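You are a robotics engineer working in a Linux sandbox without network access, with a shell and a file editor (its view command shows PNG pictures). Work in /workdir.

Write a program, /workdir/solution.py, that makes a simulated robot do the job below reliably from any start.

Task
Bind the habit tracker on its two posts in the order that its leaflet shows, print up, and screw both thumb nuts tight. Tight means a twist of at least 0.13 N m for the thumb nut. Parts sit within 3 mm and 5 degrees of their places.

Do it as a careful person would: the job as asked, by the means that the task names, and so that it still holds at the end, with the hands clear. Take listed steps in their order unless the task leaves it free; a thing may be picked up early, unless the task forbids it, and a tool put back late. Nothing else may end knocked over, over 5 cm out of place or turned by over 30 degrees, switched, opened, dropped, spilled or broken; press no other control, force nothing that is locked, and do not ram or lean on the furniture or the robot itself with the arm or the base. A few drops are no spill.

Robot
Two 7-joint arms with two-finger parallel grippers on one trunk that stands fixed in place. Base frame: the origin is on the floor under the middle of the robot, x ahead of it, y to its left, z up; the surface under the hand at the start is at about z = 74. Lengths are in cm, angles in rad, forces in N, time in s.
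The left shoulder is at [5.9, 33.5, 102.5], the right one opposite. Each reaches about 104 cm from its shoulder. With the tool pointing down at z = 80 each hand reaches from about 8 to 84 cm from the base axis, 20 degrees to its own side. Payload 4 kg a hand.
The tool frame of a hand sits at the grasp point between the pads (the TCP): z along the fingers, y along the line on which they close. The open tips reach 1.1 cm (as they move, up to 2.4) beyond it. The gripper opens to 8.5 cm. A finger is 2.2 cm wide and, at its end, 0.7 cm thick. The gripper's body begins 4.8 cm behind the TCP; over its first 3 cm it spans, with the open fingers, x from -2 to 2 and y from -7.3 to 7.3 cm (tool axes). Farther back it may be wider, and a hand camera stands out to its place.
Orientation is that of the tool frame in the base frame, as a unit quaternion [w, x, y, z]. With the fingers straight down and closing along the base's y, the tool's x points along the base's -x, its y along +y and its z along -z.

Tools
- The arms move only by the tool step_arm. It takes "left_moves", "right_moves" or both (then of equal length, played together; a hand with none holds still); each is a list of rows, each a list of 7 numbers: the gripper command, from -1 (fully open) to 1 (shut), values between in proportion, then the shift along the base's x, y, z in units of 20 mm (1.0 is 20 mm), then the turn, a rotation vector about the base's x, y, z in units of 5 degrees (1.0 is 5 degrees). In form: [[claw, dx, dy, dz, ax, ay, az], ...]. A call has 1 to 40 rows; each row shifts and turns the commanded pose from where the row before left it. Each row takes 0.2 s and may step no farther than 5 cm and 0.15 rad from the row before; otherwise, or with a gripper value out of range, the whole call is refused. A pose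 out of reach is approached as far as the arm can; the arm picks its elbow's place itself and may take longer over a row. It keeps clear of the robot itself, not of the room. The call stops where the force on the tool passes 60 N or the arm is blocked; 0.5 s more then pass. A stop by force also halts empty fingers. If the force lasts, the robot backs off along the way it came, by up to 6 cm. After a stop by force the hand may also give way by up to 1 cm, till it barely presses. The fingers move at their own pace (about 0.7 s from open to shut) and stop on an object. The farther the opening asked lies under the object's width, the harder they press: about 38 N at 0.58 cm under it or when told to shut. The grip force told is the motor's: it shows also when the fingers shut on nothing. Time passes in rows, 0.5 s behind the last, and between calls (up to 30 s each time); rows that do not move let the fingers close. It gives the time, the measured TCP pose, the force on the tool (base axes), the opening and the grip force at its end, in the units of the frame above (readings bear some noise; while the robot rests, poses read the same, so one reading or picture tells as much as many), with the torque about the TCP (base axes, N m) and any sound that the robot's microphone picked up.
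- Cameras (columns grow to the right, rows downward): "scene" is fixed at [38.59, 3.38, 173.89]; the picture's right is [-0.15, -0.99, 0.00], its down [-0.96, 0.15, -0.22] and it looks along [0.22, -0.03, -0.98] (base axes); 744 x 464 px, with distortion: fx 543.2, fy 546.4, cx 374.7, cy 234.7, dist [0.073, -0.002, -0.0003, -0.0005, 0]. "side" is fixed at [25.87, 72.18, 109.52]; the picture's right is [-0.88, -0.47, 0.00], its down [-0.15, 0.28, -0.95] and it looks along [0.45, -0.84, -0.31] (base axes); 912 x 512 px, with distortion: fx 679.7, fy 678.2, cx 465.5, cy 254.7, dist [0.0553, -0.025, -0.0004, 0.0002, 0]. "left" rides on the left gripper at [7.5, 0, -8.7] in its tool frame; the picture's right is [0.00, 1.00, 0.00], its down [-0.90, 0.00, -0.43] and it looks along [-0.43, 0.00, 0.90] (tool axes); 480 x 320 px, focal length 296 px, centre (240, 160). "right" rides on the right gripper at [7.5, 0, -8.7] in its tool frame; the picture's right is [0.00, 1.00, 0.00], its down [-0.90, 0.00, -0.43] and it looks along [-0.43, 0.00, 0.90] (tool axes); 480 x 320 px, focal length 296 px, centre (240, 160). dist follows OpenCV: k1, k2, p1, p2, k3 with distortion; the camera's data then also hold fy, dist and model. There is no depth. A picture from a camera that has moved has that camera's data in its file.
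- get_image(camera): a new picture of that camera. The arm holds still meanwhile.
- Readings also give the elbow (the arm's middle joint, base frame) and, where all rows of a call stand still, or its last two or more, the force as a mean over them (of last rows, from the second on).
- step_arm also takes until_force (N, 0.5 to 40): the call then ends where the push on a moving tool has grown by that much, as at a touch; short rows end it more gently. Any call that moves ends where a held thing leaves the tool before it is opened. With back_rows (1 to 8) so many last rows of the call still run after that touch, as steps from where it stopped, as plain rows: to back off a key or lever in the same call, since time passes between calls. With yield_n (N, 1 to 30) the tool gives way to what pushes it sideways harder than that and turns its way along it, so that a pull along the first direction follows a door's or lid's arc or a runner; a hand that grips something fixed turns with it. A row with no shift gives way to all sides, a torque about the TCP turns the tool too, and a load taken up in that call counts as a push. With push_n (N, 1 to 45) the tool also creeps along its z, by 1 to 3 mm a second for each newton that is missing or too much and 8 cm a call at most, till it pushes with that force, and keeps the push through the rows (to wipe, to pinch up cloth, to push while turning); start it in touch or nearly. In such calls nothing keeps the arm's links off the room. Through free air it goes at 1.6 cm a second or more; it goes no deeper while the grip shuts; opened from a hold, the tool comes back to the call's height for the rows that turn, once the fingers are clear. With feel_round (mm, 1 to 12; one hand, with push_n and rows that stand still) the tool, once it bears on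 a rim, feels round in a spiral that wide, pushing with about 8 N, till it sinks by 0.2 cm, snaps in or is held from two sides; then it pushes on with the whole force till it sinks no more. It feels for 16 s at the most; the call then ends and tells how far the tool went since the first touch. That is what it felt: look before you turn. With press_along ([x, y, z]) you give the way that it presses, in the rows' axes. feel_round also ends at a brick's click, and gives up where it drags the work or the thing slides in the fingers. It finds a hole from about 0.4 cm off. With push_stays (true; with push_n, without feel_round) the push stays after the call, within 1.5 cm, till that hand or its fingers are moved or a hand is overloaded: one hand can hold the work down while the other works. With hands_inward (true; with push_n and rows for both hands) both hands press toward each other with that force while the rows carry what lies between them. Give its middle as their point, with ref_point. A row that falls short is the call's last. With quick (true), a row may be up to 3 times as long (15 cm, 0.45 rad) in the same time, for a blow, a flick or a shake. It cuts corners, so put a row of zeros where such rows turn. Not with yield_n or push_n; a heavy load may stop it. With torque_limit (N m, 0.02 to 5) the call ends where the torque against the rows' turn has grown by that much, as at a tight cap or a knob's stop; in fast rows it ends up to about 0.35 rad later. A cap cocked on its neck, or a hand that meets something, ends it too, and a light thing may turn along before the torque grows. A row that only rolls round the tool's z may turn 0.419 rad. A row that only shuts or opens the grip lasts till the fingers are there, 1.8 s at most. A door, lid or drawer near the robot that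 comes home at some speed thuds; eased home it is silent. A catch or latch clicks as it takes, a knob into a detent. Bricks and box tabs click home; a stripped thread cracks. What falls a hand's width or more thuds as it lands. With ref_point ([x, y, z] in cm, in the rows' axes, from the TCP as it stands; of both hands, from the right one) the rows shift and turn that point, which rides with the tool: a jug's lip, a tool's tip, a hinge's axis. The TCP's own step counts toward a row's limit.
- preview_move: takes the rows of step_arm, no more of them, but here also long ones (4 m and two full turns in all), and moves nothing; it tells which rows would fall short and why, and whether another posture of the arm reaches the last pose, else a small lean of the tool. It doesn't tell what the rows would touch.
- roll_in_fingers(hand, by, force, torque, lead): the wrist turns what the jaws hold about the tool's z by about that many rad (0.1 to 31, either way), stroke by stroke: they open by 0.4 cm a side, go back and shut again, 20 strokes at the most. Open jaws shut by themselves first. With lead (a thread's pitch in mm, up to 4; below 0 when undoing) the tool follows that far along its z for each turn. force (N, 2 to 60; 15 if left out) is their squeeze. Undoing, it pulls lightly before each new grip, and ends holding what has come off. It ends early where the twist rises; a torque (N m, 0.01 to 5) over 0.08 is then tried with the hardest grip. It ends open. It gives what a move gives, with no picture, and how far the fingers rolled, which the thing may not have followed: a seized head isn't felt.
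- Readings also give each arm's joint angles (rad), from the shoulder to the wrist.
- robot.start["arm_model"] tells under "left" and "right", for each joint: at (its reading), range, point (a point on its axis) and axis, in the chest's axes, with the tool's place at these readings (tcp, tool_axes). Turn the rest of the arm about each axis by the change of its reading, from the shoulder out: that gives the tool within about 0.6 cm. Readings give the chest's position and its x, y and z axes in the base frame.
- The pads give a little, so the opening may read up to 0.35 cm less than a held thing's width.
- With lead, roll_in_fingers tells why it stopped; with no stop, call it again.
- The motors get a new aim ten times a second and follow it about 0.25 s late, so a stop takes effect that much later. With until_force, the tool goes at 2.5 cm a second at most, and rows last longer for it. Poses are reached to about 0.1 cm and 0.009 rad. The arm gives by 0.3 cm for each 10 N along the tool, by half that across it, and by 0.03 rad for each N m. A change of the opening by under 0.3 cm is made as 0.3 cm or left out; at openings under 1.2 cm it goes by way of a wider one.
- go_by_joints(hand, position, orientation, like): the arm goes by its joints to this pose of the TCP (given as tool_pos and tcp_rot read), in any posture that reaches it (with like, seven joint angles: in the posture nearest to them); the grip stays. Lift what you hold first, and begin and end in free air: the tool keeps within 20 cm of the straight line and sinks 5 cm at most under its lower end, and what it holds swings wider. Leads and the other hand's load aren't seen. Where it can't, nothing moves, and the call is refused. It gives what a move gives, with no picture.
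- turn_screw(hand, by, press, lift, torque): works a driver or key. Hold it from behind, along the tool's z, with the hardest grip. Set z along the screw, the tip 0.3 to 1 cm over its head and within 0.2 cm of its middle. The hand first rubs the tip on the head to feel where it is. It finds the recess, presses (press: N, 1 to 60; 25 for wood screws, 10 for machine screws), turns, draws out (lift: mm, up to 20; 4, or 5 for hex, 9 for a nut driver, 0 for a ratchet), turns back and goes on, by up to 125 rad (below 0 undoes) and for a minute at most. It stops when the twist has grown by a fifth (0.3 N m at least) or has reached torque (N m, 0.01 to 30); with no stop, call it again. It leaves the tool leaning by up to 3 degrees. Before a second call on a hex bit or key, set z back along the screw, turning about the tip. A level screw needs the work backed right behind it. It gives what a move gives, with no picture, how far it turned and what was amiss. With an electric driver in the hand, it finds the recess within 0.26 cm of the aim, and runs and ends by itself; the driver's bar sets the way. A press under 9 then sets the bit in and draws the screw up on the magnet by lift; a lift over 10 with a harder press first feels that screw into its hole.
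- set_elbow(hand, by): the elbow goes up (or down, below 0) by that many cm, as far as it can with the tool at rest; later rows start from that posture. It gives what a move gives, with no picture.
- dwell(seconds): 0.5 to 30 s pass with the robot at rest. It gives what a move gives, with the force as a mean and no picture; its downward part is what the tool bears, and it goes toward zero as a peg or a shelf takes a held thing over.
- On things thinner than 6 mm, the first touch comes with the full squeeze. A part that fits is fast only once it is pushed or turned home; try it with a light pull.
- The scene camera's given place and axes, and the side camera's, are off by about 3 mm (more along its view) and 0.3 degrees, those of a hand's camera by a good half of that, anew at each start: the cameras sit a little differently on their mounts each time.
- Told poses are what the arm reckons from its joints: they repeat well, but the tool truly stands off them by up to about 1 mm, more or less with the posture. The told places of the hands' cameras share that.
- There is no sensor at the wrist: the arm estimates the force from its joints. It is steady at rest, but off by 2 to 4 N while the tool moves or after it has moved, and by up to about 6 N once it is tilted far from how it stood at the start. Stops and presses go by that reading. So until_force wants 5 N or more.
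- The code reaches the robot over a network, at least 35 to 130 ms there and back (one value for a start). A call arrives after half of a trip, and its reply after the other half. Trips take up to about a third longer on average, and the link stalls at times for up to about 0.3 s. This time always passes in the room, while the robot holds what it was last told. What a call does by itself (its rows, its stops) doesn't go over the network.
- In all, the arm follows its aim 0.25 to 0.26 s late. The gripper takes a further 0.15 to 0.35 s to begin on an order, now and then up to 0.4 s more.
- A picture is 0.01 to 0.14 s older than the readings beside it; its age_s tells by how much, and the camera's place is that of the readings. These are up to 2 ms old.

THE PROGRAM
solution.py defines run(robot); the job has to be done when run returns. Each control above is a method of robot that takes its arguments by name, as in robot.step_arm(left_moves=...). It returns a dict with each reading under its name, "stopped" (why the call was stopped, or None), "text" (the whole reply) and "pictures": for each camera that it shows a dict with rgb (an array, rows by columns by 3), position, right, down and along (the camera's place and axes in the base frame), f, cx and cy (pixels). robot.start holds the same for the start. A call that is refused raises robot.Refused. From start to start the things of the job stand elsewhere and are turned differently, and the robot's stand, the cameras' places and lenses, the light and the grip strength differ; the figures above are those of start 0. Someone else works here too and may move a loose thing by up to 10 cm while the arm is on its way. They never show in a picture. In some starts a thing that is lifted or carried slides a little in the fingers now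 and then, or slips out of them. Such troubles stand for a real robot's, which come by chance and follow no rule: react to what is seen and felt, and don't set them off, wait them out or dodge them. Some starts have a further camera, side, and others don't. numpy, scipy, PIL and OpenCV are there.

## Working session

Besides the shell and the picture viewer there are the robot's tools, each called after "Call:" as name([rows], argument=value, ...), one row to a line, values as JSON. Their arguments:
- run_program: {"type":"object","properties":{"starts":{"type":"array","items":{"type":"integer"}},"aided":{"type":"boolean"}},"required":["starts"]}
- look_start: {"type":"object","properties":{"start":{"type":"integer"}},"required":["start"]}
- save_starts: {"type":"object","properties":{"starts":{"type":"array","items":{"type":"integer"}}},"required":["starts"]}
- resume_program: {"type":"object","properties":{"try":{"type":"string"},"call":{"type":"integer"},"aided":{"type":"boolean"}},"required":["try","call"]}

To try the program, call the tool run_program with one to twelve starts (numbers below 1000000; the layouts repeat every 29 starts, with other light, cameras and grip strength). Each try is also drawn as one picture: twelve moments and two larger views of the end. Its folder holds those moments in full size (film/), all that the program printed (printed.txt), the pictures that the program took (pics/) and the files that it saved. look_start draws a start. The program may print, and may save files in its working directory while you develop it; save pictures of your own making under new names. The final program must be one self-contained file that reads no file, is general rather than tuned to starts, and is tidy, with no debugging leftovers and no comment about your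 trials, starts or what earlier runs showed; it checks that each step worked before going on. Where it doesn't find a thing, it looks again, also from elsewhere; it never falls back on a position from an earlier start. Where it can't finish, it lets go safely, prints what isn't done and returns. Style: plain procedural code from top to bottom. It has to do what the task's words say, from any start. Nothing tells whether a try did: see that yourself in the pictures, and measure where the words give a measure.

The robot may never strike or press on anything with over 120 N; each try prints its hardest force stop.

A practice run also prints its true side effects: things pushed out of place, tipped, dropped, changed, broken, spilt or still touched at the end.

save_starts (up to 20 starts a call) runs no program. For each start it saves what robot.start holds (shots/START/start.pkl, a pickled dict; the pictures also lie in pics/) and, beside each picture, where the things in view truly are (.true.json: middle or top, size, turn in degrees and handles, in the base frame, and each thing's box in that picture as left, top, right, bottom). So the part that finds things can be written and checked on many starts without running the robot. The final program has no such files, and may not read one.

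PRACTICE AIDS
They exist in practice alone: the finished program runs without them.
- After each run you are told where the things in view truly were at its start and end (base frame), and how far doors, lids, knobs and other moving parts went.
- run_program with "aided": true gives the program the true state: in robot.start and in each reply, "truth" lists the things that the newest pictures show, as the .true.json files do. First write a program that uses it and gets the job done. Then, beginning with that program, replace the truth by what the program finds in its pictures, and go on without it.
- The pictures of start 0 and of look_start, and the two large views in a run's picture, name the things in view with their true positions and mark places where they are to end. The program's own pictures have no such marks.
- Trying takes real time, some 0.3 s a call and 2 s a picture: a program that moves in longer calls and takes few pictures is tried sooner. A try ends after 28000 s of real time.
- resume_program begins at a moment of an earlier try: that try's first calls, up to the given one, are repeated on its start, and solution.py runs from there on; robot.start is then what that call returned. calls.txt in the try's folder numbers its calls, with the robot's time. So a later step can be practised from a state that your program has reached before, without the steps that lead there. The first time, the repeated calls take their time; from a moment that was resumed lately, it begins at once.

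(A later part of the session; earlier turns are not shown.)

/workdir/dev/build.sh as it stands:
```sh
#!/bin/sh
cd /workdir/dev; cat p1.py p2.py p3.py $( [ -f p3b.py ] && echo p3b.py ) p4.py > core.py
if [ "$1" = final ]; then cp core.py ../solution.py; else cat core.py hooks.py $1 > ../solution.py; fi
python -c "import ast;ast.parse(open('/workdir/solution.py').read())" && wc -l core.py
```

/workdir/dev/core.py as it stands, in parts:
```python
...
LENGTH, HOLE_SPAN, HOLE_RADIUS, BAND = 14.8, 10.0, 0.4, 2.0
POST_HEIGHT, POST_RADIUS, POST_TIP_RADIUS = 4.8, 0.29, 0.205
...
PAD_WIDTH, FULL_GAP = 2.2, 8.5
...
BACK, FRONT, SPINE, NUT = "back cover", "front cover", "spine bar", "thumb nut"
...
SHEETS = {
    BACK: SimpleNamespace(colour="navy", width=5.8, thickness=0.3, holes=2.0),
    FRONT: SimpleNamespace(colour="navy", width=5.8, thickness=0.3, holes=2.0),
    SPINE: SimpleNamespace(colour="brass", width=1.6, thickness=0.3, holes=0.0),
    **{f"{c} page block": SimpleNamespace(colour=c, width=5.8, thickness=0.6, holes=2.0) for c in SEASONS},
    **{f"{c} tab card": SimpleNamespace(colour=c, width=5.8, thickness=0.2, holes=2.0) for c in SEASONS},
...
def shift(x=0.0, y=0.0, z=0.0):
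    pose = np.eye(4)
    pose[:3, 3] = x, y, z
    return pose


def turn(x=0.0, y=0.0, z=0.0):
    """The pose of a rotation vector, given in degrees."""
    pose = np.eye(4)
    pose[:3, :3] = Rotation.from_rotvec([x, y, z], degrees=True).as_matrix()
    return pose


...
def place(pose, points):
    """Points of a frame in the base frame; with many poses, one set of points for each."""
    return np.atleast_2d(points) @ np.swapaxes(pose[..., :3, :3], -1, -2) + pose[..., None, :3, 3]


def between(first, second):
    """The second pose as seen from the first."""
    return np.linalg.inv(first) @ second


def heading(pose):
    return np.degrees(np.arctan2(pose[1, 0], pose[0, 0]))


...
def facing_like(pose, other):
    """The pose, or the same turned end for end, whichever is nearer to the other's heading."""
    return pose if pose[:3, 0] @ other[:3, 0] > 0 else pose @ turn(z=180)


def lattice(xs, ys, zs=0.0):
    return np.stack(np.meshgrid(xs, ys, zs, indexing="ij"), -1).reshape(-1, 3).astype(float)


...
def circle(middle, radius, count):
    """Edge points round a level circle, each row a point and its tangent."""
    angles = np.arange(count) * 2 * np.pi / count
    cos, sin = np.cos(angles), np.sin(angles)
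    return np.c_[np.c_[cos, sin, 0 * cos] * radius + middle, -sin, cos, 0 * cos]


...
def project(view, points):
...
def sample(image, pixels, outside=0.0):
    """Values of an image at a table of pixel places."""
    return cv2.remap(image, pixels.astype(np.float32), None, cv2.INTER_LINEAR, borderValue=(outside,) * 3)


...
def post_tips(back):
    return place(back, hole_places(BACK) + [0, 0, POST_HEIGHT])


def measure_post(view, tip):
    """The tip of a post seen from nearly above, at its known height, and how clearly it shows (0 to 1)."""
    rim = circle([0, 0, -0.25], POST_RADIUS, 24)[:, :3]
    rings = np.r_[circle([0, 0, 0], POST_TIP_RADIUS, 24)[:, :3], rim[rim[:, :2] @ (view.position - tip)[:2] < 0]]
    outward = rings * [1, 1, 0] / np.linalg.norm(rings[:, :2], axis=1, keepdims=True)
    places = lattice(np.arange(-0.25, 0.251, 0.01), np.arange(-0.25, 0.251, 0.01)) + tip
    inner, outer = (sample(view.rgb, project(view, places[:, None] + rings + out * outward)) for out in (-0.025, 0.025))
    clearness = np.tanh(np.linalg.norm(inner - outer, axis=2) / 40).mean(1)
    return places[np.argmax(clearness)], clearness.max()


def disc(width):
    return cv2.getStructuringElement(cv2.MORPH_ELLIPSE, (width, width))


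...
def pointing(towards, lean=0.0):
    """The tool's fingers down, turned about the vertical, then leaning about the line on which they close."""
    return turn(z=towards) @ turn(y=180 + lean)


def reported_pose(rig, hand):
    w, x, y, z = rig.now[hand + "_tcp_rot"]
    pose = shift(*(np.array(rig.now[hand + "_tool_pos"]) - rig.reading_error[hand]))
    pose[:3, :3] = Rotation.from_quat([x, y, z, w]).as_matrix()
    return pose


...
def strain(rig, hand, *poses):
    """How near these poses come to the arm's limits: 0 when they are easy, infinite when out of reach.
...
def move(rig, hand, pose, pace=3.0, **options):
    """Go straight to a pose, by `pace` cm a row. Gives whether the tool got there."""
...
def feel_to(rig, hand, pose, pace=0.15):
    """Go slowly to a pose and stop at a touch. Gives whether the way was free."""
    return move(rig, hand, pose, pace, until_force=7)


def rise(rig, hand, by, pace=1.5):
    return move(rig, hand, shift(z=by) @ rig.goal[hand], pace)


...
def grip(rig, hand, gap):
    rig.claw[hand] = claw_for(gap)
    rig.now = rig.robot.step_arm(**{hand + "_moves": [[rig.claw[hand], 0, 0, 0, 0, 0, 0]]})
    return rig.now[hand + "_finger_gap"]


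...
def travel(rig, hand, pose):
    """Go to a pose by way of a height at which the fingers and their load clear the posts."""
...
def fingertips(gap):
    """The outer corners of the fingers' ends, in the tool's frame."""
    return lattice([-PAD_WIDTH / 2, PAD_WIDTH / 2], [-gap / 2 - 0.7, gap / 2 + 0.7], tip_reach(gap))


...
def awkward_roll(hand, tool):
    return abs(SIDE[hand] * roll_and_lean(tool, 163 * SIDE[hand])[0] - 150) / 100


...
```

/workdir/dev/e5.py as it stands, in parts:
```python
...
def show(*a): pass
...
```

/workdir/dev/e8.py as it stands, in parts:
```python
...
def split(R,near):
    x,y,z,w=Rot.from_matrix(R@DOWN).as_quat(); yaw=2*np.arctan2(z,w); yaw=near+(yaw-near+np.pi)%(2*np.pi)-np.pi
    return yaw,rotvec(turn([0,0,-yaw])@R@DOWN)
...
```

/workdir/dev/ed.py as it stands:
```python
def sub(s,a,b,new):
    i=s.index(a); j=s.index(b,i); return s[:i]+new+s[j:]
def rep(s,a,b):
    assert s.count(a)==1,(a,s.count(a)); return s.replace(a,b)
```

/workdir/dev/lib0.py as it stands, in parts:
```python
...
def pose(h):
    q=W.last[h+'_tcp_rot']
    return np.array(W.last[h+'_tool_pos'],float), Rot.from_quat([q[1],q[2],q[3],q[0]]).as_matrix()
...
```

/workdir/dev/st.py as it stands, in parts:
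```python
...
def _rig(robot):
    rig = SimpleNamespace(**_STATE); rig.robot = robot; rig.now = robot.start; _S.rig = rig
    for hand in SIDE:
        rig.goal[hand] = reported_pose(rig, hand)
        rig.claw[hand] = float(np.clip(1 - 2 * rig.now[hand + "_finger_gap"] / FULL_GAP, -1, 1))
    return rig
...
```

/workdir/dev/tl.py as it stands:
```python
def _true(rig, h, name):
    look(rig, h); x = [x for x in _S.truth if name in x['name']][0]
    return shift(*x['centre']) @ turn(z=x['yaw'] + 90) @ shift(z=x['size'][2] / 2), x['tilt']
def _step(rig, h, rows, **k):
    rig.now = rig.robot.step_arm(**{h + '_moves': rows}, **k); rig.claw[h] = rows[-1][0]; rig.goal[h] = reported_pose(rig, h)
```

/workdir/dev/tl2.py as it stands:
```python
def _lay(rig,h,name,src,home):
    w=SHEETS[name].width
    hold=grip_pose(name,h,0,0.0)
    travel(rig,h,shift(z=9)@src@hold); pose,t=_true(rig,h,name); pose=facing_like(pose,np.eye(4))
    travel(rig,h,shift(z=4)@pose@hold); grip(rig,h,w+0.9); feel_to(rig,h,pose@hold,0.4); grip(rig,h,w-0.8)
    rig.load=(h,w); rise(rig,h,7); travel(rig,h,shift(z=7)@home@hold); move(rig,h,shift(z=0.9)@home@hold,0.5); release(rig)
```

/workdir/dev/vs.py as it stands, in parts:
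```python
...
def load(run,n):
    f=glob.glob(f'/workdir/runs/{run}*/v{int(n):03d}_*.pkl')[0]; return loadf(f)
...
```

```bash
cd /workdir; f() { grep -E "truth|!!|plan_shove|pick_sheet ->|thread_sheet ->|inspect_sheet ->|plan_sheet.*\[(l|r)" $1 | grep -v "^.*plan_sheet.*t0.0) -> \[left (0.00 0.11 0.98" | cut -c1-230 | sed 's/(right hand)//;s/(left hand)//;s/elbow.*//' | uniq -f2 ; }; f runs/030_start1042/log.txt | head -48
```

```text
 352.3 c0    plan_sheet spine bar (68.11 -2.32 75.83 h0.2 t0.0) -> [right (-0.00 0.40 1.53 h90.0 t0.0)]
 353.1 c2       truth [('spine bar', [63.3, -2.5, 75.1], -90.0, 11), ('tracker back', [67.9, -2.4, 77.3], -90.0, 0)]
 353.1 c2    inspect_sheet -> [right _ (63.34 -2.41 75.12 h0.3 t11.3)]
 353.1 c2    plan_sheet spine bar (63.34 -2.41 75.12 h0.3 t11.3) -> [right (-0.00 0.40 1.53 h90.0 t0.0)]
 353.1 c2    plan_shove spine bar (63.34 -2.41 75.12 h0.3 t11.3) -> [right (62.48 -12.82 76.84 h0.2 t0.0) (-0.05 12.50 0.00 h0.0 t0.0)]
 369.7 c8 !! move right to (62.43 -0.32 76.84 h0.2 t0.0) at (62.50 -12.58 77.14 h-0.2 t0.3) row 4 : TOUCH [-1.0, 1.5, 3.1] gap 0.0 
 371.9 c10 !! move right to (62.43 -0.32 77.04 h0.2 t0.0) at (62.51 -12.44 77.14 h-0.1 t0.7) row 4 : TOUCH [-0.8, 0.8, 0.8] gap 0.0 
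 383.3 c15    plan_sheet spine bar (63.30 7.59 75.12 h0.3 t0.0) -> [left (0.00 0.23 1.73 h-90.0 t15.0)]
 393.6 c21       truth [('spine bar', [63.2, 0.7, 74.9], -90.0, 0), ('tracker back', [67.9, -2.4, 77.3], -90.0, 0)]
 393.6 c21    plan_sheet spine bar (63.30 7.59 75.12 h0.3 t0.0) -> [left (0.00 0.23 1.73 h-90.0 t15.0)]
 399.8 c23       truth [('spine bar', [63.2, 0.7, 74.9], -90.0, 0), ('tracker back', [67.9, -2.4, 77.3], -90.0, 0)]
 399.8 c23    inspect_sheet -> [left _ (63.08 0.58 74.81 h0.6 t4.4)]
 399.8 c23    plan_sheet spine bar (63.08 0.58 74.81 h0.6 t4.4) -> [left (0.00 0.23 1.73 h-90.0 t15.0)]
 399.8 c23    plan_shove spine bar (63.08 0.58 74.81 h0.6 t4.4) -> [right (62.42 -9.81 76.75 h0.7 t15.0) (-0.14 11.00 0.00 h0.0 t0.0)]
 416.8 c28 !! move right to (62.42 -9.81 76.75 h0.7 t15.0) at (62.51 -9.79 77.17 h0.8 t14.9) row 10 : TOUCH [-0.7, 1.0, 0.6] gap 0.0 
 423.6 c31 !! move right to (62.37 1.21 77.29 h0.8 t14.9) at (62.28 -1.26 77.46 h0.8 t15.0) row 23 : TOUCH [-0.2, 1.7, 1.7] gap 0.0 
 430.2 c36    plan_sheet spine bar (62.97 9.38 74.81 h0.6 t0.0) -> [left (0.00 0.23 1.73 h-90.0 t15.0)]
 436.8 c39       truth [('spine bar', [63.2, 0.9, 74.9], -90.0, 0), ('tracker back', [67.9, -2.4, 77.3], -90.0, 0)]
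 436.8 c39    plan_sheet spine bar (62.97 9.38 74.81 h0.6 t0.0) -> [left (0.00 0.23 1.73 h-90.0 t15.0)]
 441.0 c41       truth [('spine bar', [63.2, 0.9, 74.9], -90.0, 0), ('tracker back', [67.9, -2.4, 77.3], -90.0, 0)]
 441.0 c41    inspect_sheet -> [left _ (63.01 0.66 74.63 h0.6 t6.5)]
 441.0 c41    plan_sheet spine bar (63.01 0.66 74.63 h0.6 t6.5) -> [left (0.00 0.23 1.73 h-90.0 t15.0)]
 446.6 c44       truth [('spine bar', [63.2, 0.9, 74.9], -90.0, 0), ('tracker back', [67.9, -2.4, 77.3], -90.0, 0)]
 449.6 c46 !! move left to (63.04 1.40 78.25 h-89.7 t15.0) at (63.81 1.01 81.23 h-88.4 t16.7) row 3 : TOUCH [0.9, 2.1, 0.8] gap 2.47 
 449.6 c46    pick_sheet -> False
 449.6 c46    plan_sheet spine bar (63.05 0.77 75.07 h0.3 t0.0) -> [left (0.00 0.23 1.73 h-90.0 t15.0)]
 454.4 c51       truth [('spine bar', [63.2, 0.9, 74.9], -90.0, 0), ('tracker back', [67.9, -2.4, 77.3], -90.0, 0)]
 454.4 c51    inspect_sheet -> [left _ (63.02 0.81 75.10 h0.4 t0.7)]
 454.4 c51    plan_sheet spine bar (63.02 0.81 75.10 h0.4 t0.0) -> [left (0.00 -0.67 1.73 h-90.0 t15.0)]
 454.4 c51    plan_shove spine bar (63.02 0.81 75.10 h0.4 t0.0) -> [right (62.72 -9.60 76.82 h0.4 t0.0) (-0.07 11.00 0.00 h0.0 t0.0)]
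 470.8 c56 !! move right to (62.72 -9.60 76.82 h0.4 t0.0) at (62.66 -9.82 77.13 h0.0 t0.3) row 10 : TOUCH [0.3, 0.4, 1.1] gap 0.0 
 482.2 c62    plan_sheet spine bar (62.96 9.61 75.10 h0.4 t0.0) -> [left (0.00 0.23 1.73 h-90.0 t15.0)]
 489.6 c66       truth [('spine bar', [63.2, 1.0, 74.9], -90.0, 0), ('tracker back', [67.9, -2.4, 77.3], -90.0, 0)]
 489.6 c66    plan_sheet spine bar (62.96 9.61 75.10 h0.4 t0.0) -> [left (0.00 0.23 1.73 h-90.0 t15.0)]
 494.5 c68       truth [('spine bar', [63.2, 1.0, 74.9], -90.0, 0), ('tracker back', [67.9, -2.4, 77.3], -90.0, 0)]
 494.5 c68    inspect_sheet -> [left _ (63.13 0.83 74.91 h0.2 t7.6)]
 494.5 c68    plan_sheet spine bar (63.13 0.83 74.91 h0.2 t7.6) -> [left (0.00 -0.67 1.73 h-90.0 t15.0)]
 494.5 c68    plan_shove spine bar (63.13 0.83 74.91 h0.2 t7.6) -> [right (62.69 -9.58 76.63 h0.3 t0.0) (-0.05 11.00 0.00 h0.0 t0.0)]
 510.9 c73 !! move right to (62.69 -9.58 76.63 h0.3 t0.0) at (62.71 -9.68 77.14 h0.3 t0.4) row 10 : TOUCH [-0.9, 0.3, -0.2] gap 0.0 
 522.5 c79    plan_sheet spine bar (63.09 9.63 74.91 h0.2 t0.0) -> [left (0.00 0.23 1.73 h-90.0 t15.0)]
 530.0 c83       truth [('spine bar', [63.2, 1.2, 74.9], -89.0, 0), ('tracker back', [67.9, -2.4, 77.3], -90.0, 0)]
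 530.0 c83    plan_sheet spine bar (63.09 9.63 74.91 h0.2 t0.0) -> [left (0.00 0.23 1.73 h-90.0 t15.0)]
 535.1 c85       truth [('spine bar', [63.2, 1.2, 74.9], -89.0, 0), ('tracker back', [67.9, -2.4, 77.3], -90.0, 0)]
 535.1 c85    inspect_sheet -> [left _ (63.19 1.03 75.12 h0.6 t10.0)]
 535.1 c85    plan_sheet spine bar (63.19 1.03 75.12 h0.6 t10.0) -> [left (0.00 -0.67 1.73 h-90.0 t15.0)]
 540.6 c88       truth [('spine bar', [63.2, 1.2, 74.9], -89.0, 0), ('tracker back', [67.9, -2.4, 77.3], -90.0, 0)]
 543.5 c90 !! move left to (63.32 0.81 78.21 h-88.0 t15.4) at (63.85 0.33 81.37 h-87.4 t16.3) row 3 : TOUCH [0.4, 0.7, -0.1] gap 2.51 
 543.5 c90    pick_sheet -> False
```

```bash
cd /workdir; f() { grep -E "truth|!!|plan_shove|pick_sheet ->|thread_sheet ->|inspect_sheet ->" $1 | cut -c1-230 | sed 's/(right hand)//;s/(left hand)//;s/elbow.*//' | uniq -f2 ; }; f runs/031_start2001/log.txt | head -32; echo; f runs/032_start2002/log.txt | head -36
```

```text
 375.6 c2       truth [('yellow page ', [72.0, 3.1, 78.0], -81.0, 51), ('tracker back', [68.0, -2.4, 77.3], -90.0, 0)]
 382.0 c4    inspect_sheet -> [right _ (74.52 3.44 75.13 h-178.3 t51.6)]
 382.0 c4    plan_shove yellow page block (74.52 3.44 75.13 h-178.3 t51.6) -> [right (75.68 -6.94 77.78 h9.1 t15.0) (-1.27 7.90 0.00 h0.0 t0.0)]
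 401.9 c10 !! move right to (74.41 0.96 77.78 h9.1 t15.0) at (74.82 -0.79 77.87 h9.4 t15.1) row 19 : TOUCH [-0.4, -3.3, -2.9] gap 0.0 
 404.3 c12 !! move right to (74.41 0.96 77.98 h9.1 t15.0) at (74.50 0.31 77.94 h9.1 t14.8)  [1.4, -9.3, -1.5] gap 0.0 
 409.9 c16 !! move right to (74.53 0.17 84.18 h9.1 t15.0) at (74.40 0.85 84.24 h8.9 t15.2)  [0.9, -1.0, -3.2] gap 0.0 
 425.5 c24       truth [('yellow page ', [72.3, 9.2, 76.3], -77.0, 16), ('tracker back', [67.9, -0.6, 77.3], -89.0, 0)]
 425.5 c24    inspect_sheet -> [left _ (72.50 9.51 76.68 h12.5 t15.2)]
 431.7 c27       truth [('yellow page ', [72.3, 9.2, 76.3], -77.0, 16), ('tracker back', [67.9, -0.6, 77.3], -89.0, 0)]
 440.0 c31    pick_sheet -> True
 448.9 c38 !! move left to (67.95 0.15 79.35 h-91.4 t25.1) at (68.06 0.08 82.03 h-91.6 t25.0) row 4 : TOUCH [-1.4, -0.1, 0.1] gap 5.8 
 448.9 c38    thread_sheet -> True
 452.3 c42       truth [('yellow page ', [66.6, -2.4, 77.0], -88.0, 0), ('tracker back', [67.9, -0.6, 77.3], -89.0, 0)]
 460.1 c45    inspect_sheet -> [right _ (66.38 -2.18 77.25 h1.6 t0.7)]
 462.8 c48       truth [('yellow page ', [66.6, -2.4, 77.0], -88.0, 0), ('tracker back', [67.9, -0.6, 77.3], -89.0, 0)]
 470.4 c52    pick_sheet -> True
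 477.7 c58 !! move right to (67.66 -2.33 81.31 h90.9 t15.0) at (67.70 -2.23 81.92 h90.9 t14.9) row 11 : TOUCH [-0.3, 0.7, -2.1] gap 5.8 
 484.8 c65 !! move right to (67.66 -2.33 79.17 h90.9 t15.0) at (67.79 -2.26 81.89 h91.0 t14.9) row 3 : TOUCH [0.0, 0.1, -1.3] gap 5.8 
 484.8 c65    thread_sheet -> True
 488.6 c69       truth [('yellow page ', [66.5, -2.4, 77.0], -89.0, 0), ('tracker back', [67.9, -0.6, 77.3], -89.0, 0)]
 489.9 c71    inspect_sheet -> [right _ (66.22 -2.09 77.27 h0.7 t1.5)]
 498.8 c75       truth [('yellow page ', [66.5, -2.4, 77.0], -89.0, 0), ('tracker back', [67.9, -0.6, 77.3], -89.0, 0)]
 506.5 c79    pick_sheet -> True
 513.6 c85 !! move left to (67.94 -2.10 81.46 h-90.5 t15.5) at (67.96 -2.11 82.04 h-90.4 t15.4) row 11 : TOUCH [-1.1, 0.5, 0.9] gap 5.8 
 520.7 c92 !! move left to (67.94 -2.10 79.29 h-90.5 t15.5) at (67.99 -2.16 81.99 h-90.9 t15.5) row 3 : TOUCH [-0.8, -0.8, 0.2] gap 5.8 
 520.7 c92    thread_sheet -> True
 524.3 c96       truth [('yellow page ', [66.6, -2.4, 77.0], -88.0, 0), ('tracker back', [67.9, -0.6, 77.3], -89.0, 0)]
 534.1 c100    inspect_sheet -> [right _ (66.39 -2.22 77.26 h1.7 t1.2)]
 537.0 c103       truth [('yellow page ', [66.6, -2.4, 77.0], -88.0, 0), ('tracker back', [67.9, -0.6, 77.3], -89.0, 0)]
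 544.6 c107    pick_sheet -> True
 553.9 c114 !! move right to (67.65 -1.38 79.17 h90.9 t15.0) at (67.81 -1.25 81.89 h91.0 t15.1) row 4 : TOUCH [-2.7, -0.4, -0.5] gap 5.8 
 553.9 c114    thread_sheet -> True

 600.4 c2       truth [('starry front', [62.9, -2.4, 77.1], -90.0, 30), ('tracker back', [67.9, -2.3, 77.3], -90.0, 0)]
 600.4 c2    inspect_sheet -> [right _ (62.81 -2.35 77.31 h-0.6 t28.0)]
 607.7 c5       truth [('starry front', [62.9, -2.4, 77.1], -90.0, 30), ('tracker back', [67.9, -2.3, 77.3], -90.0, 0)]
 617.2 c9    pick_sheet -> False
 624.0 c14       truth [('starry front', [62.3, -2.3, 77.3], -89.0, 55), ('tracker back', [67.9, -2.3, 77.3], -90.0, 0)]
 624.0 c14    inspect_sheet -> [right _ (62.00 -2.26 77.33 h-0.1 t54.6)]
 624.0 c14    plan_shove front cover (62.00 -2.26 77.33 h-0.1 t54.6) -> [right (62.86 -12.65 79.15 h0.7 t0.0) (-0.15 12.50 0.00 h0.0 t0.0)]
 658.4 c28       truth [('starry front', [62.0, 7.8, 76.7], -83.0, 37), ('tracker back', [68.0, -2.3, 77.3], -90.0, 0)]
 658.4 c28    inspect_sheet -> [left _ (62.02 7.85 76.95 h7.7 t35.4)]
 665.9 c31       truth [('starry front', [62.0, 7.8, 76.7], -83.0, 37), ('tracker back', [68.0, -2.3, 77.3], -90.0, 0)]
 671.2 c34 !! move left to (61.19 7.89 77.89 h-92.0 t39.6) at (60.56 8.14 78.76 h-91.8 t39.7) row 6 : TOUCH [-0.7, 3.4, 0.7] gap 6.72 
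 671.2 c34    pick_sheet -> False
 676.6 c39       truth [('starry front', [62.0, 7.8, 76.7], -83.0, 37), ('tracker back', [68.0, -2.3, 77.3], -90.0, 0)]
 676.6 c39    inspect_sheet -> [left _ (62.04 7.74 76.88 h7.9 t35.2)]
 684.3 c42       truth [('starry front', [62.0, 7.8, 76.7], -83.0, 37), ('tracker back', [68.0, -2.3, 77.3], -90.0, 0)]
 690.1 c45 !! move left to (61.31 6.96 77.89 h-92.0 t39.5) at (60.68 7.08 78.73 h-92.1 t39.0) row 7 : TOUCH [2.8, 1.2, -1.1] gap 6.72 
 690.1 c45    pick_sheet -> False
 695.6 c50       truth [('starry front', [62.0, 7.8, 76.7], -83.0, 37), ('tracker back', [68.0, -2.3, 77.3], -90.0, 0)]
 695.6 c50    inspect_sheet -> [left _ (62.03 7.81 76.94 h7.6 t35.3)]
 695.6 c50    plan_shove front cover (62.03 7.81 76.94 h7.6 t35.3) -> [right (62.98 -2.57 78.08 h7.2 t0.0) (-0.62 4.96 0.00 h0.0 t0.0)]
 720.4 c58 !! move right to (62.36 2.39 78.08 h7.2 t0.0) at (62.80 -0.56 78.25 h7.1 t0.2) row 9 : TOUCH [0.3, 1.1, -0.1] gap 0.0 
 722.5 c60 !! move right to (62.36 2.39 78.28 h7.2 t0.0) at (62.66 -0.55 78.20 h7.1 t0.4) row 4 : TOUCH [0.6, 0.8, 0.1] gap 0.0 
 724.7 c62 !! move right to (62.36 2.39 78.48 h7.2 t0.0) at (62.74 -0.51 78.46 h6.7 t0.4) row 4 : TOUCH [0.7, 1.0, -1.1] gap 0.0 
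 727.0 c64 !! move right to (62.36 2.39 78.68 h7.2 t0.0) at (62.82 -0.37 78.71 h6.9 t0.3) row 4 : TOUCH [0.4, 1.9, -1.8] gap 0.0 
 729.4 c66 !! move right to (62.36 2.39 78.88 h7.2 t0.0) at (62.56 0.20 78.95 h7.1 t0.3) row 5 : TOUCH [-1.4, -0.6, 0.9] gap 0.0 
 731.6 c68 !! move right to (62.36 2.39 79.08 h7.2 t0.0) at (62.60 0.23 78.96 h7.3 t0.1) row 4 : TOUCH [-0.5, -0.8, -1.1] gap 0.0 
 742.2 c74       truth [('starry front', [61.8, 8.2, 76.7], -82.0, 37), ('tracker back', [67.9, -2.2, 77.3], -90.0, 0)]
 742.2 c74    inspect_sheet -> [left _ (61.86 8.29 76.94 h9.2 t34.9)]
 750.4 c77       truth [('starry front', [61.8, 8.2, 76.7], -82.0, 37), ('tracker back', [67.9, -2.2, 77.3], -90.0, 0)]
 755.6 c80 !! move left to (60.89 9.26 77.84 h-90.7 t39.0) at (60.19 9.40 78.71 h-90.6 t38.7) row 6 : TOUCH [0.0, 1.2, -1.5] gap 6.72 
 755.6 c80    pick_sheet -> False
 761.1 c85       truth [('starry front', [61.8, 8.2, 76.7], -82.0, 37), ('tracker back', [67.9, -2.2, 77.3], -90.0, 0)]
 761.1 c85    inspect_sheet -> [left _ (61.86 8.22 76.89 h8.6 t34.8)]
 768.8 c88       truth [('starry front', [61.8, 8.2, 76.7], -82.0, 37), ('tracker back', [67.9, -2.2, 77.3], -90.0, 0)]
 774.2 c91 !! move left to (61.02 8.26 77.82 h-90.7 t39.0) at (60.42 8.47 78.71 h-90.5 t38.8) row 7 : TOUCH [0.3, 3.0, -1.2] gap 6.68 
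 774.2 c91    pick_sheet -> False
```

```bash
cd /workdir/dev; cat > y5b.py <<'E'
def _test(robot):
    rig=_rig(robot); h='right'; rig.claw={'left':-1.0,'right':-1.0}; rig.load=None
    name,src,home='spine bar',shift(58.8,-2.4,75.9),shift(60,-13.8,75.1)@turn(z=90)
    _lay(rig,h,name,src,home); pose,t=_true(rig,h,name); pose=facing_like(pose,home)
    for face,slant,up in [(f,s,u) for f in (0,90) for s in (0,15) for u in (0.12,0.0,-0.1)]:
        end=pose if between(home,pose)[1,3]<0 else pose@turn(z=180)
        opts=[]
        for tw in (face,face+180):
            tool=turn(x=-slant)@pointing(tw); tips=place(tool,fingertips(0)); toe=tips[tips[:,2]<tips[:,2].min()+0.1].mean(0)
            tool=end@shift(0,-7.4-2.0,-0.3)@shift(*-toe)@tool
            opts.append((strain(rig,h,tool)+awkward_roll(h,tool),tw,tool))
        tool=min(opts)[2]
        travel(rig,h,shift(z=3)@tool); grip(rig,h,0); feel_to(rig,h,shift(z=0.7)@tool,0.5)
        feel_to(rig,h,shift(z=-0.8)@tool,0.1); zs=[(reported_pose(rig,h)-tool)[2,3]]
        if up: rise(rig,h,up)
        zs.append((reported_pose(rig,h)-tool)[2,3]); fs=[]
        for i in range(2):
            move(rig,h,shift(*end[:3,1]*2.0)@rig.goal[h],0.4,until_force=6); zs.append((reported_pose(rig,h)-tool)[2,3]); fs.append((rig.now[h+'_force'],bool(rig.now['stopped'])))
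        rise(rig,h,8); grip(rig,h,FULL_GAP)
        p2,t=_true(rig,h,name); p2=facing_like(p2,home); d=between(end,facing_like(p2,end))
        print('face',face,'slant',slant,'up',up,'z',np.round(zs,2),fs,'moved %.1f, aside %.1f, turn %.0f'%(d[1,3],d[0,3],heading(d))); pose=p2
E
cat st.py tl.py tl2.py y5b.py > y5.py; ./build.sh y5.py
```

```text
1606 core.py
```

Call:
resume_program(try="023_start2001", call=42, aided=true)

```text
start 2001: the program ran to its end; ended at 300 s after 144 calls; force stops 0; side effects: none; picture: runs/033_start2001/film.png
truly, at the start (base frame, cm): blue page block middle [67.8, 18.6, 75.9], turned -90.0 degrees; blue tab card middle [59.0, -23.8, 75.7], turned -90.0 degrees; orange page block middle [50.2, 18.6, 75.9], turned -90.0 degrees; orange tab card middle [76.6, -23.8, 75.7], turned -90.0 degrees; yellow page block middle [76.6, 18.6, 75.9], turned -90.0 degrees; yellow tab card middle [50.2, -23.8, 75.7], turned -90.0 degrees; green page block middle [59.0, 18.6, 75.9], turned -90.0 degrees; green tab card middle [67.8, -23.8, 75.7], turned -90.0 degrees; starry front cover middle [50.9, -2.4, 75.7], turned -90.0 degrees; spine bar middle [58.4, -2.4, 75.7], turned -90.0 degrees; thumb nut middle [74.9, -1.2, 75.4], turned 89.0 degrees; thumb nut middle [73.7, -5.9, 75.4], turned -80.0 degrees; binding project board middle [63.4, -2.4, 74.8], turned -90.0 degrees; tracker back cover middle [67.9, -2.4, 77.3], turned -90.0 degrees
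truly, at the end (base frame, cm): blue page block middle [67.8, 18.6, 75.9], turned -90.0 degrees; blue tab card middle [59.0, -24.3, 75.7], turned -90.0 degrees; orange page block middle [50.2, 18.6, 75.9], turned -90.0 degrees; orange tab card middle [76.6, -23.8, 75.7], turned -90.0 degrees; yellow page block middle [76.6, 18.6, 75.9], turned -90.0 degrees; yellow tab card middle [50.2, -23.8, 75.7], turned -90.0 degrees; green page block middle [59.0, 18.6, 75.9], turned -90.0 degrees; green tab card middle [67.8, -23.8, 75.7], turned -90.0 degrees; starry front cover middle [50.9, -2.4, 75.7], turned -90.0 degrees; spine bar middle [59.0, -14.1, 74.9], turned 0.0 degrees; thumb nut middle [74.9, -1.2, 75.4], turned 89.0 degrees; thumb nut middle [73.7, -5.9, 75.4], turned -80.0 degrees; binding project board middle [63.4, -2.4, 74.8], turned -90.0 degrees; tracker back cover middle [67.9, -2.4, 77.3], turned -90.0 degrees
face 0 slant 0 up 0.12 z [-0.01  0.09  0.27  0.27] [([-4.1, -2.4, 1.8], False), ([-1.1, -1.6, 1.0], True)] moved 0.1, aside 0.0, turn 0
face 0 slant 0 up 0.0 z [-0.06 -0.06  0.2   0.18] [([0.6, 0.3, 1.6], True), ([-0.9, 0.1, 1.6], True)] moved 0.2, aside 0.0, turn 0
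face 0 slant 0 up -0.1 z [-0.04 -0.04 -0.05 -0.06] [([0.2, 0.1, -1.4], True), ([0.2, 0.2, -1.6], True)] moved 0.2, aside -0.0, turn 0
face 0 slant 15 up 0.12 z [-0.09  0.01  0.06  0.18] [([-2.2, 0.2, -0.2], False), ([1.3, -2.0, 1.6], True)] moved 0.2, aside 0.0, turn 0
face 0 slant 15 up 0.0 z [-0.16 -0.16 -0.14 -0.14] [([1.5, -0.9, -1.6], False), ([1.3, -1.3, -3.4], False)] moved 1.9, aside -0.0, turn 0
face 0 slant 15 up -0.1 z [-0.11 -0.11 -0.09 -0.1 ] [([-1.8, -1.0, 1.6], True), ([-1.1, -0.2, 1.5], True)] moved 0.0, aside 0.0, turn 0
face 90 slant 0 up 0.12 z [-0.02  0.06  0.11  0.02] [([-1.7, 0.2, -2.5], False), ([-2.3, -0.9, -2.6], False)] moved 3.2, aside -0.0, turn 0
face 90 slant 0 up 0.0 z [-0.03 -0.03 -0.01 -0.01] [([0.2, 1.0, -2.5], False), ([0.3, -1.3, -1.3], False)] moved 3.0, aside -0.0, turn 0
face 90 slant 0 up -0.1 z [-0.03 -0.03 -0.03 -0.02] [([0.6, 0.0, -0.9], True), ([1.3, 0.2, -1.5], True)] moved 0.4, aside 0.0, turn 0
face 90 slant 15 up 0.12 z [-0.04  0.05  0.03  0.07] [([-2.4, 0.3, -2.1], False), ([-2.6, 1.2, -0.9], False)] moved 2.1, aside -0.0, turn 0
face 90 slant 15 up 0.0 z [-0.03 -0.03 -0.02 -0.04] [([1.3, -0.1, -2.5], False), ([2.3, -2.2, -3.3], False)] moved 2.0, aside -0.0, turn 0
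face 90 slant 15 up -0.1 z [-0.02 -0.02 -0.01 -0.01] [([0.3, -0.8, 1.4], True), ([1.5, -0.6, 2.3], True)] moved 0.0, aside 0.0, turn 0
```

```bash
cd /workdir/dev
cat > /tmp/e.py <<'E'
from ed import *
s=open('p1.py').read()
s=sub(s,'def measure_post','def disc','''def post_map(view, tip, radius, pitch):
    """A level grid of places round a post's tip, seen from above, and how clearly a tip shows at each (0 to 1)."""
    rim = circle([0, 0, -0.25], POST_RADIUS, 24)[:, :3]
    rings = np.r_[circle([0, 0, 0], POST_TIP_RADIUS, 24)[:, :3], rim[rim[:, :2] @ (view.position - tip)[:2] < 0]]
    outward = rings * [1, 1, 0] / np.linalg.norm(rings[:, :2], axis=1, keepdims=True)
    steps = np.arange(-radius, radius + pitch / 2, pitch)
    places = lattice(steps, steps) + tip
    inner, outer = (sample(view.rgb, project(view, places[:, None] + rings + out * outward)) for out in (-0.025, 0.025))
    return places, np.tanh(np.linalg.norm(inner - outer, axis=2) / 40).mean(1).reshape(len(steps), -1)


def measure_post(view, tip):
    """The tip of a post, at its known height, and how clearly it shows (0 to 1)."""
    places, clearness = post_map(view, tip, 0.25, 0.01)
    return places[np.argmax(clearness)], clearness.max()


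def measure_posts(view, back):
    """The back cover's pose as its two posts show it, up to 2 cm from this one, and how clearly they show."""
    (places, first), (_, second) = (post_map(view, tip, 2.0, 0.03) for tip in post_tips(back))
    off = places[np.argmax(cv2.dilate(first, disc(9)) + cv2.dilate(second, disc(9)))] - post_tips(back)[0]
    tips, clearness = zip(*(measure_post(view, tip + off) for tip in post_tips(back)))
    across = tips[1] - tips[0]
    pose = shift(*np.mean(tips, axis=0)) @ turn(z=np.degrees(np.arctan2(-across[0], across[1])))
    spaced = abs(np.linalg.norm(across) - HOLE_SPAN) < 0.2
    return pose @ shift(-SHEETS[BACK].holes, 0, -POST_HEIGHT), np.mean(clearness) * spaced


''')
open('p1.py','w').write(s)
E
PYTHONPATH=. python /tmp/e.py; ./build.sh
cat > t16.py <<'E'
import vs,core,time,glob,re,numpy as np
from core import *
rng=np.random.default_rng(0); out=[]
for d in sorted(glob.glob('/workdir/runs/021_*')):
    t=open(d+'/log.txt').read()
    ns=[int(m) for m in re.findall(r'thread_sheet -> True\n(?:.*grip.*\n|.*elbow.*\n)*.* look (\d+)',t)]
    row=[]
    for n in ns:
        r=vs.load(d.split('/')[-1],n); b=r['state']['back'][r['cam']]
        g=shift(*rng.uniform(-1.3,1.3,2))@b@turn(z=rng.uniform(-1.2,1.2))
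        p,c=measure_posts(r['v'],g); e=np.linalg.norm((post_tips(p)-post_tips(b))[:,:2],axis=1).max()
        row.append('%.2f/%.2f'%(e,c)); out.append((e,c))
    print(d[-4:],' '.join(row))
E
time python t16.py
```

```text
1623 core.py
1015 0.02/0.88 0.05/0.66 0.04/0.88 0.13/0.00 0.03/0.88 0.05/0.65 0.05/0.88 0.13/0.00 0.13/0.78 0.99/0.00
1030 0.08/0.91 0.08/0.73 0.04/0.92 0.06/0.72 0.07/0.91 0.19/0.00 0.06/0.88 0.07/0.72 0.06/0.83 0.44/0.00
1032 0.05/0.88 0.01/0.76 0.02/0.87 0.01/0.74 0.03/0.88 0.01/0.72 0.03/0.88 0.02/0.74 0.04/0.85 0.02/0.67
1033 0.08/0.90 0.08/0.59 0.06/0.90 0.08/0.57 0.04/0.88 0.25/0.00 0.04/0.88 0.12/0.00 0.07/0.72 0.53/0.49
1034 0.09/0.93 0.05/0.66 0.07/0.92 0.05/0.62 0.06/0.96 0.81/0.63 0.07/0.92 0.05/0.63 0.07/0.77 0.96/0.00
1035 0.03/0.87 0.18/0.00 0.07/0.88 0.11/0.71 0.06/0.88 0.04/0.67 0.07/0.86 0.08/0.00 0.09/0.85 0.42/0.59
1036 0.04/0.89 0.05/0.68 0.05/0.88 0.07/0.00 0.02/0.91 0.17/0.00 0.03/0.91 0.07/0.00 0.06/0.81 0.42/0.55
1037 0.04/0.89 0.07/0.74 0.04/0.88 0.06/0.75 0.04/0.88 0.07/0.79 0.08/0.87 0.03/0.78 0.03/0.85 0.68/0.00
1038 0.01/0.90 0.05/0.73 0.03/0.90 0.07/0.73 0.01/0.90 0.05/0.73 0.02/0.90 0.03/0.76 0.04/0.83 0.51/0.00
1039 0.02/0.92 0.08/0.66 0.07/0.89 0.11/0.65 0.03/0.89 0.05/0.65 0.06/0.90 0.07/0.69 0.04/0.80 0.51/0.00
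1041 0.06/0.76 0.02/0.66 0.07/0.74 0.05/0.63 0.08/0.70 0.23/0.00 0.09/0.68 0.03/0.63 0.05/0.85 0.20/0.00
1042 0.04/0.88 0.07/0.71 0.03/0.88 0.05/0.67 0.08/0.83 0.10/0.65 0.06/0.88 0.08/0.66 0.08/0.81
real	0m33.067s
user	0m29.935s
sys	0m3.420s
```

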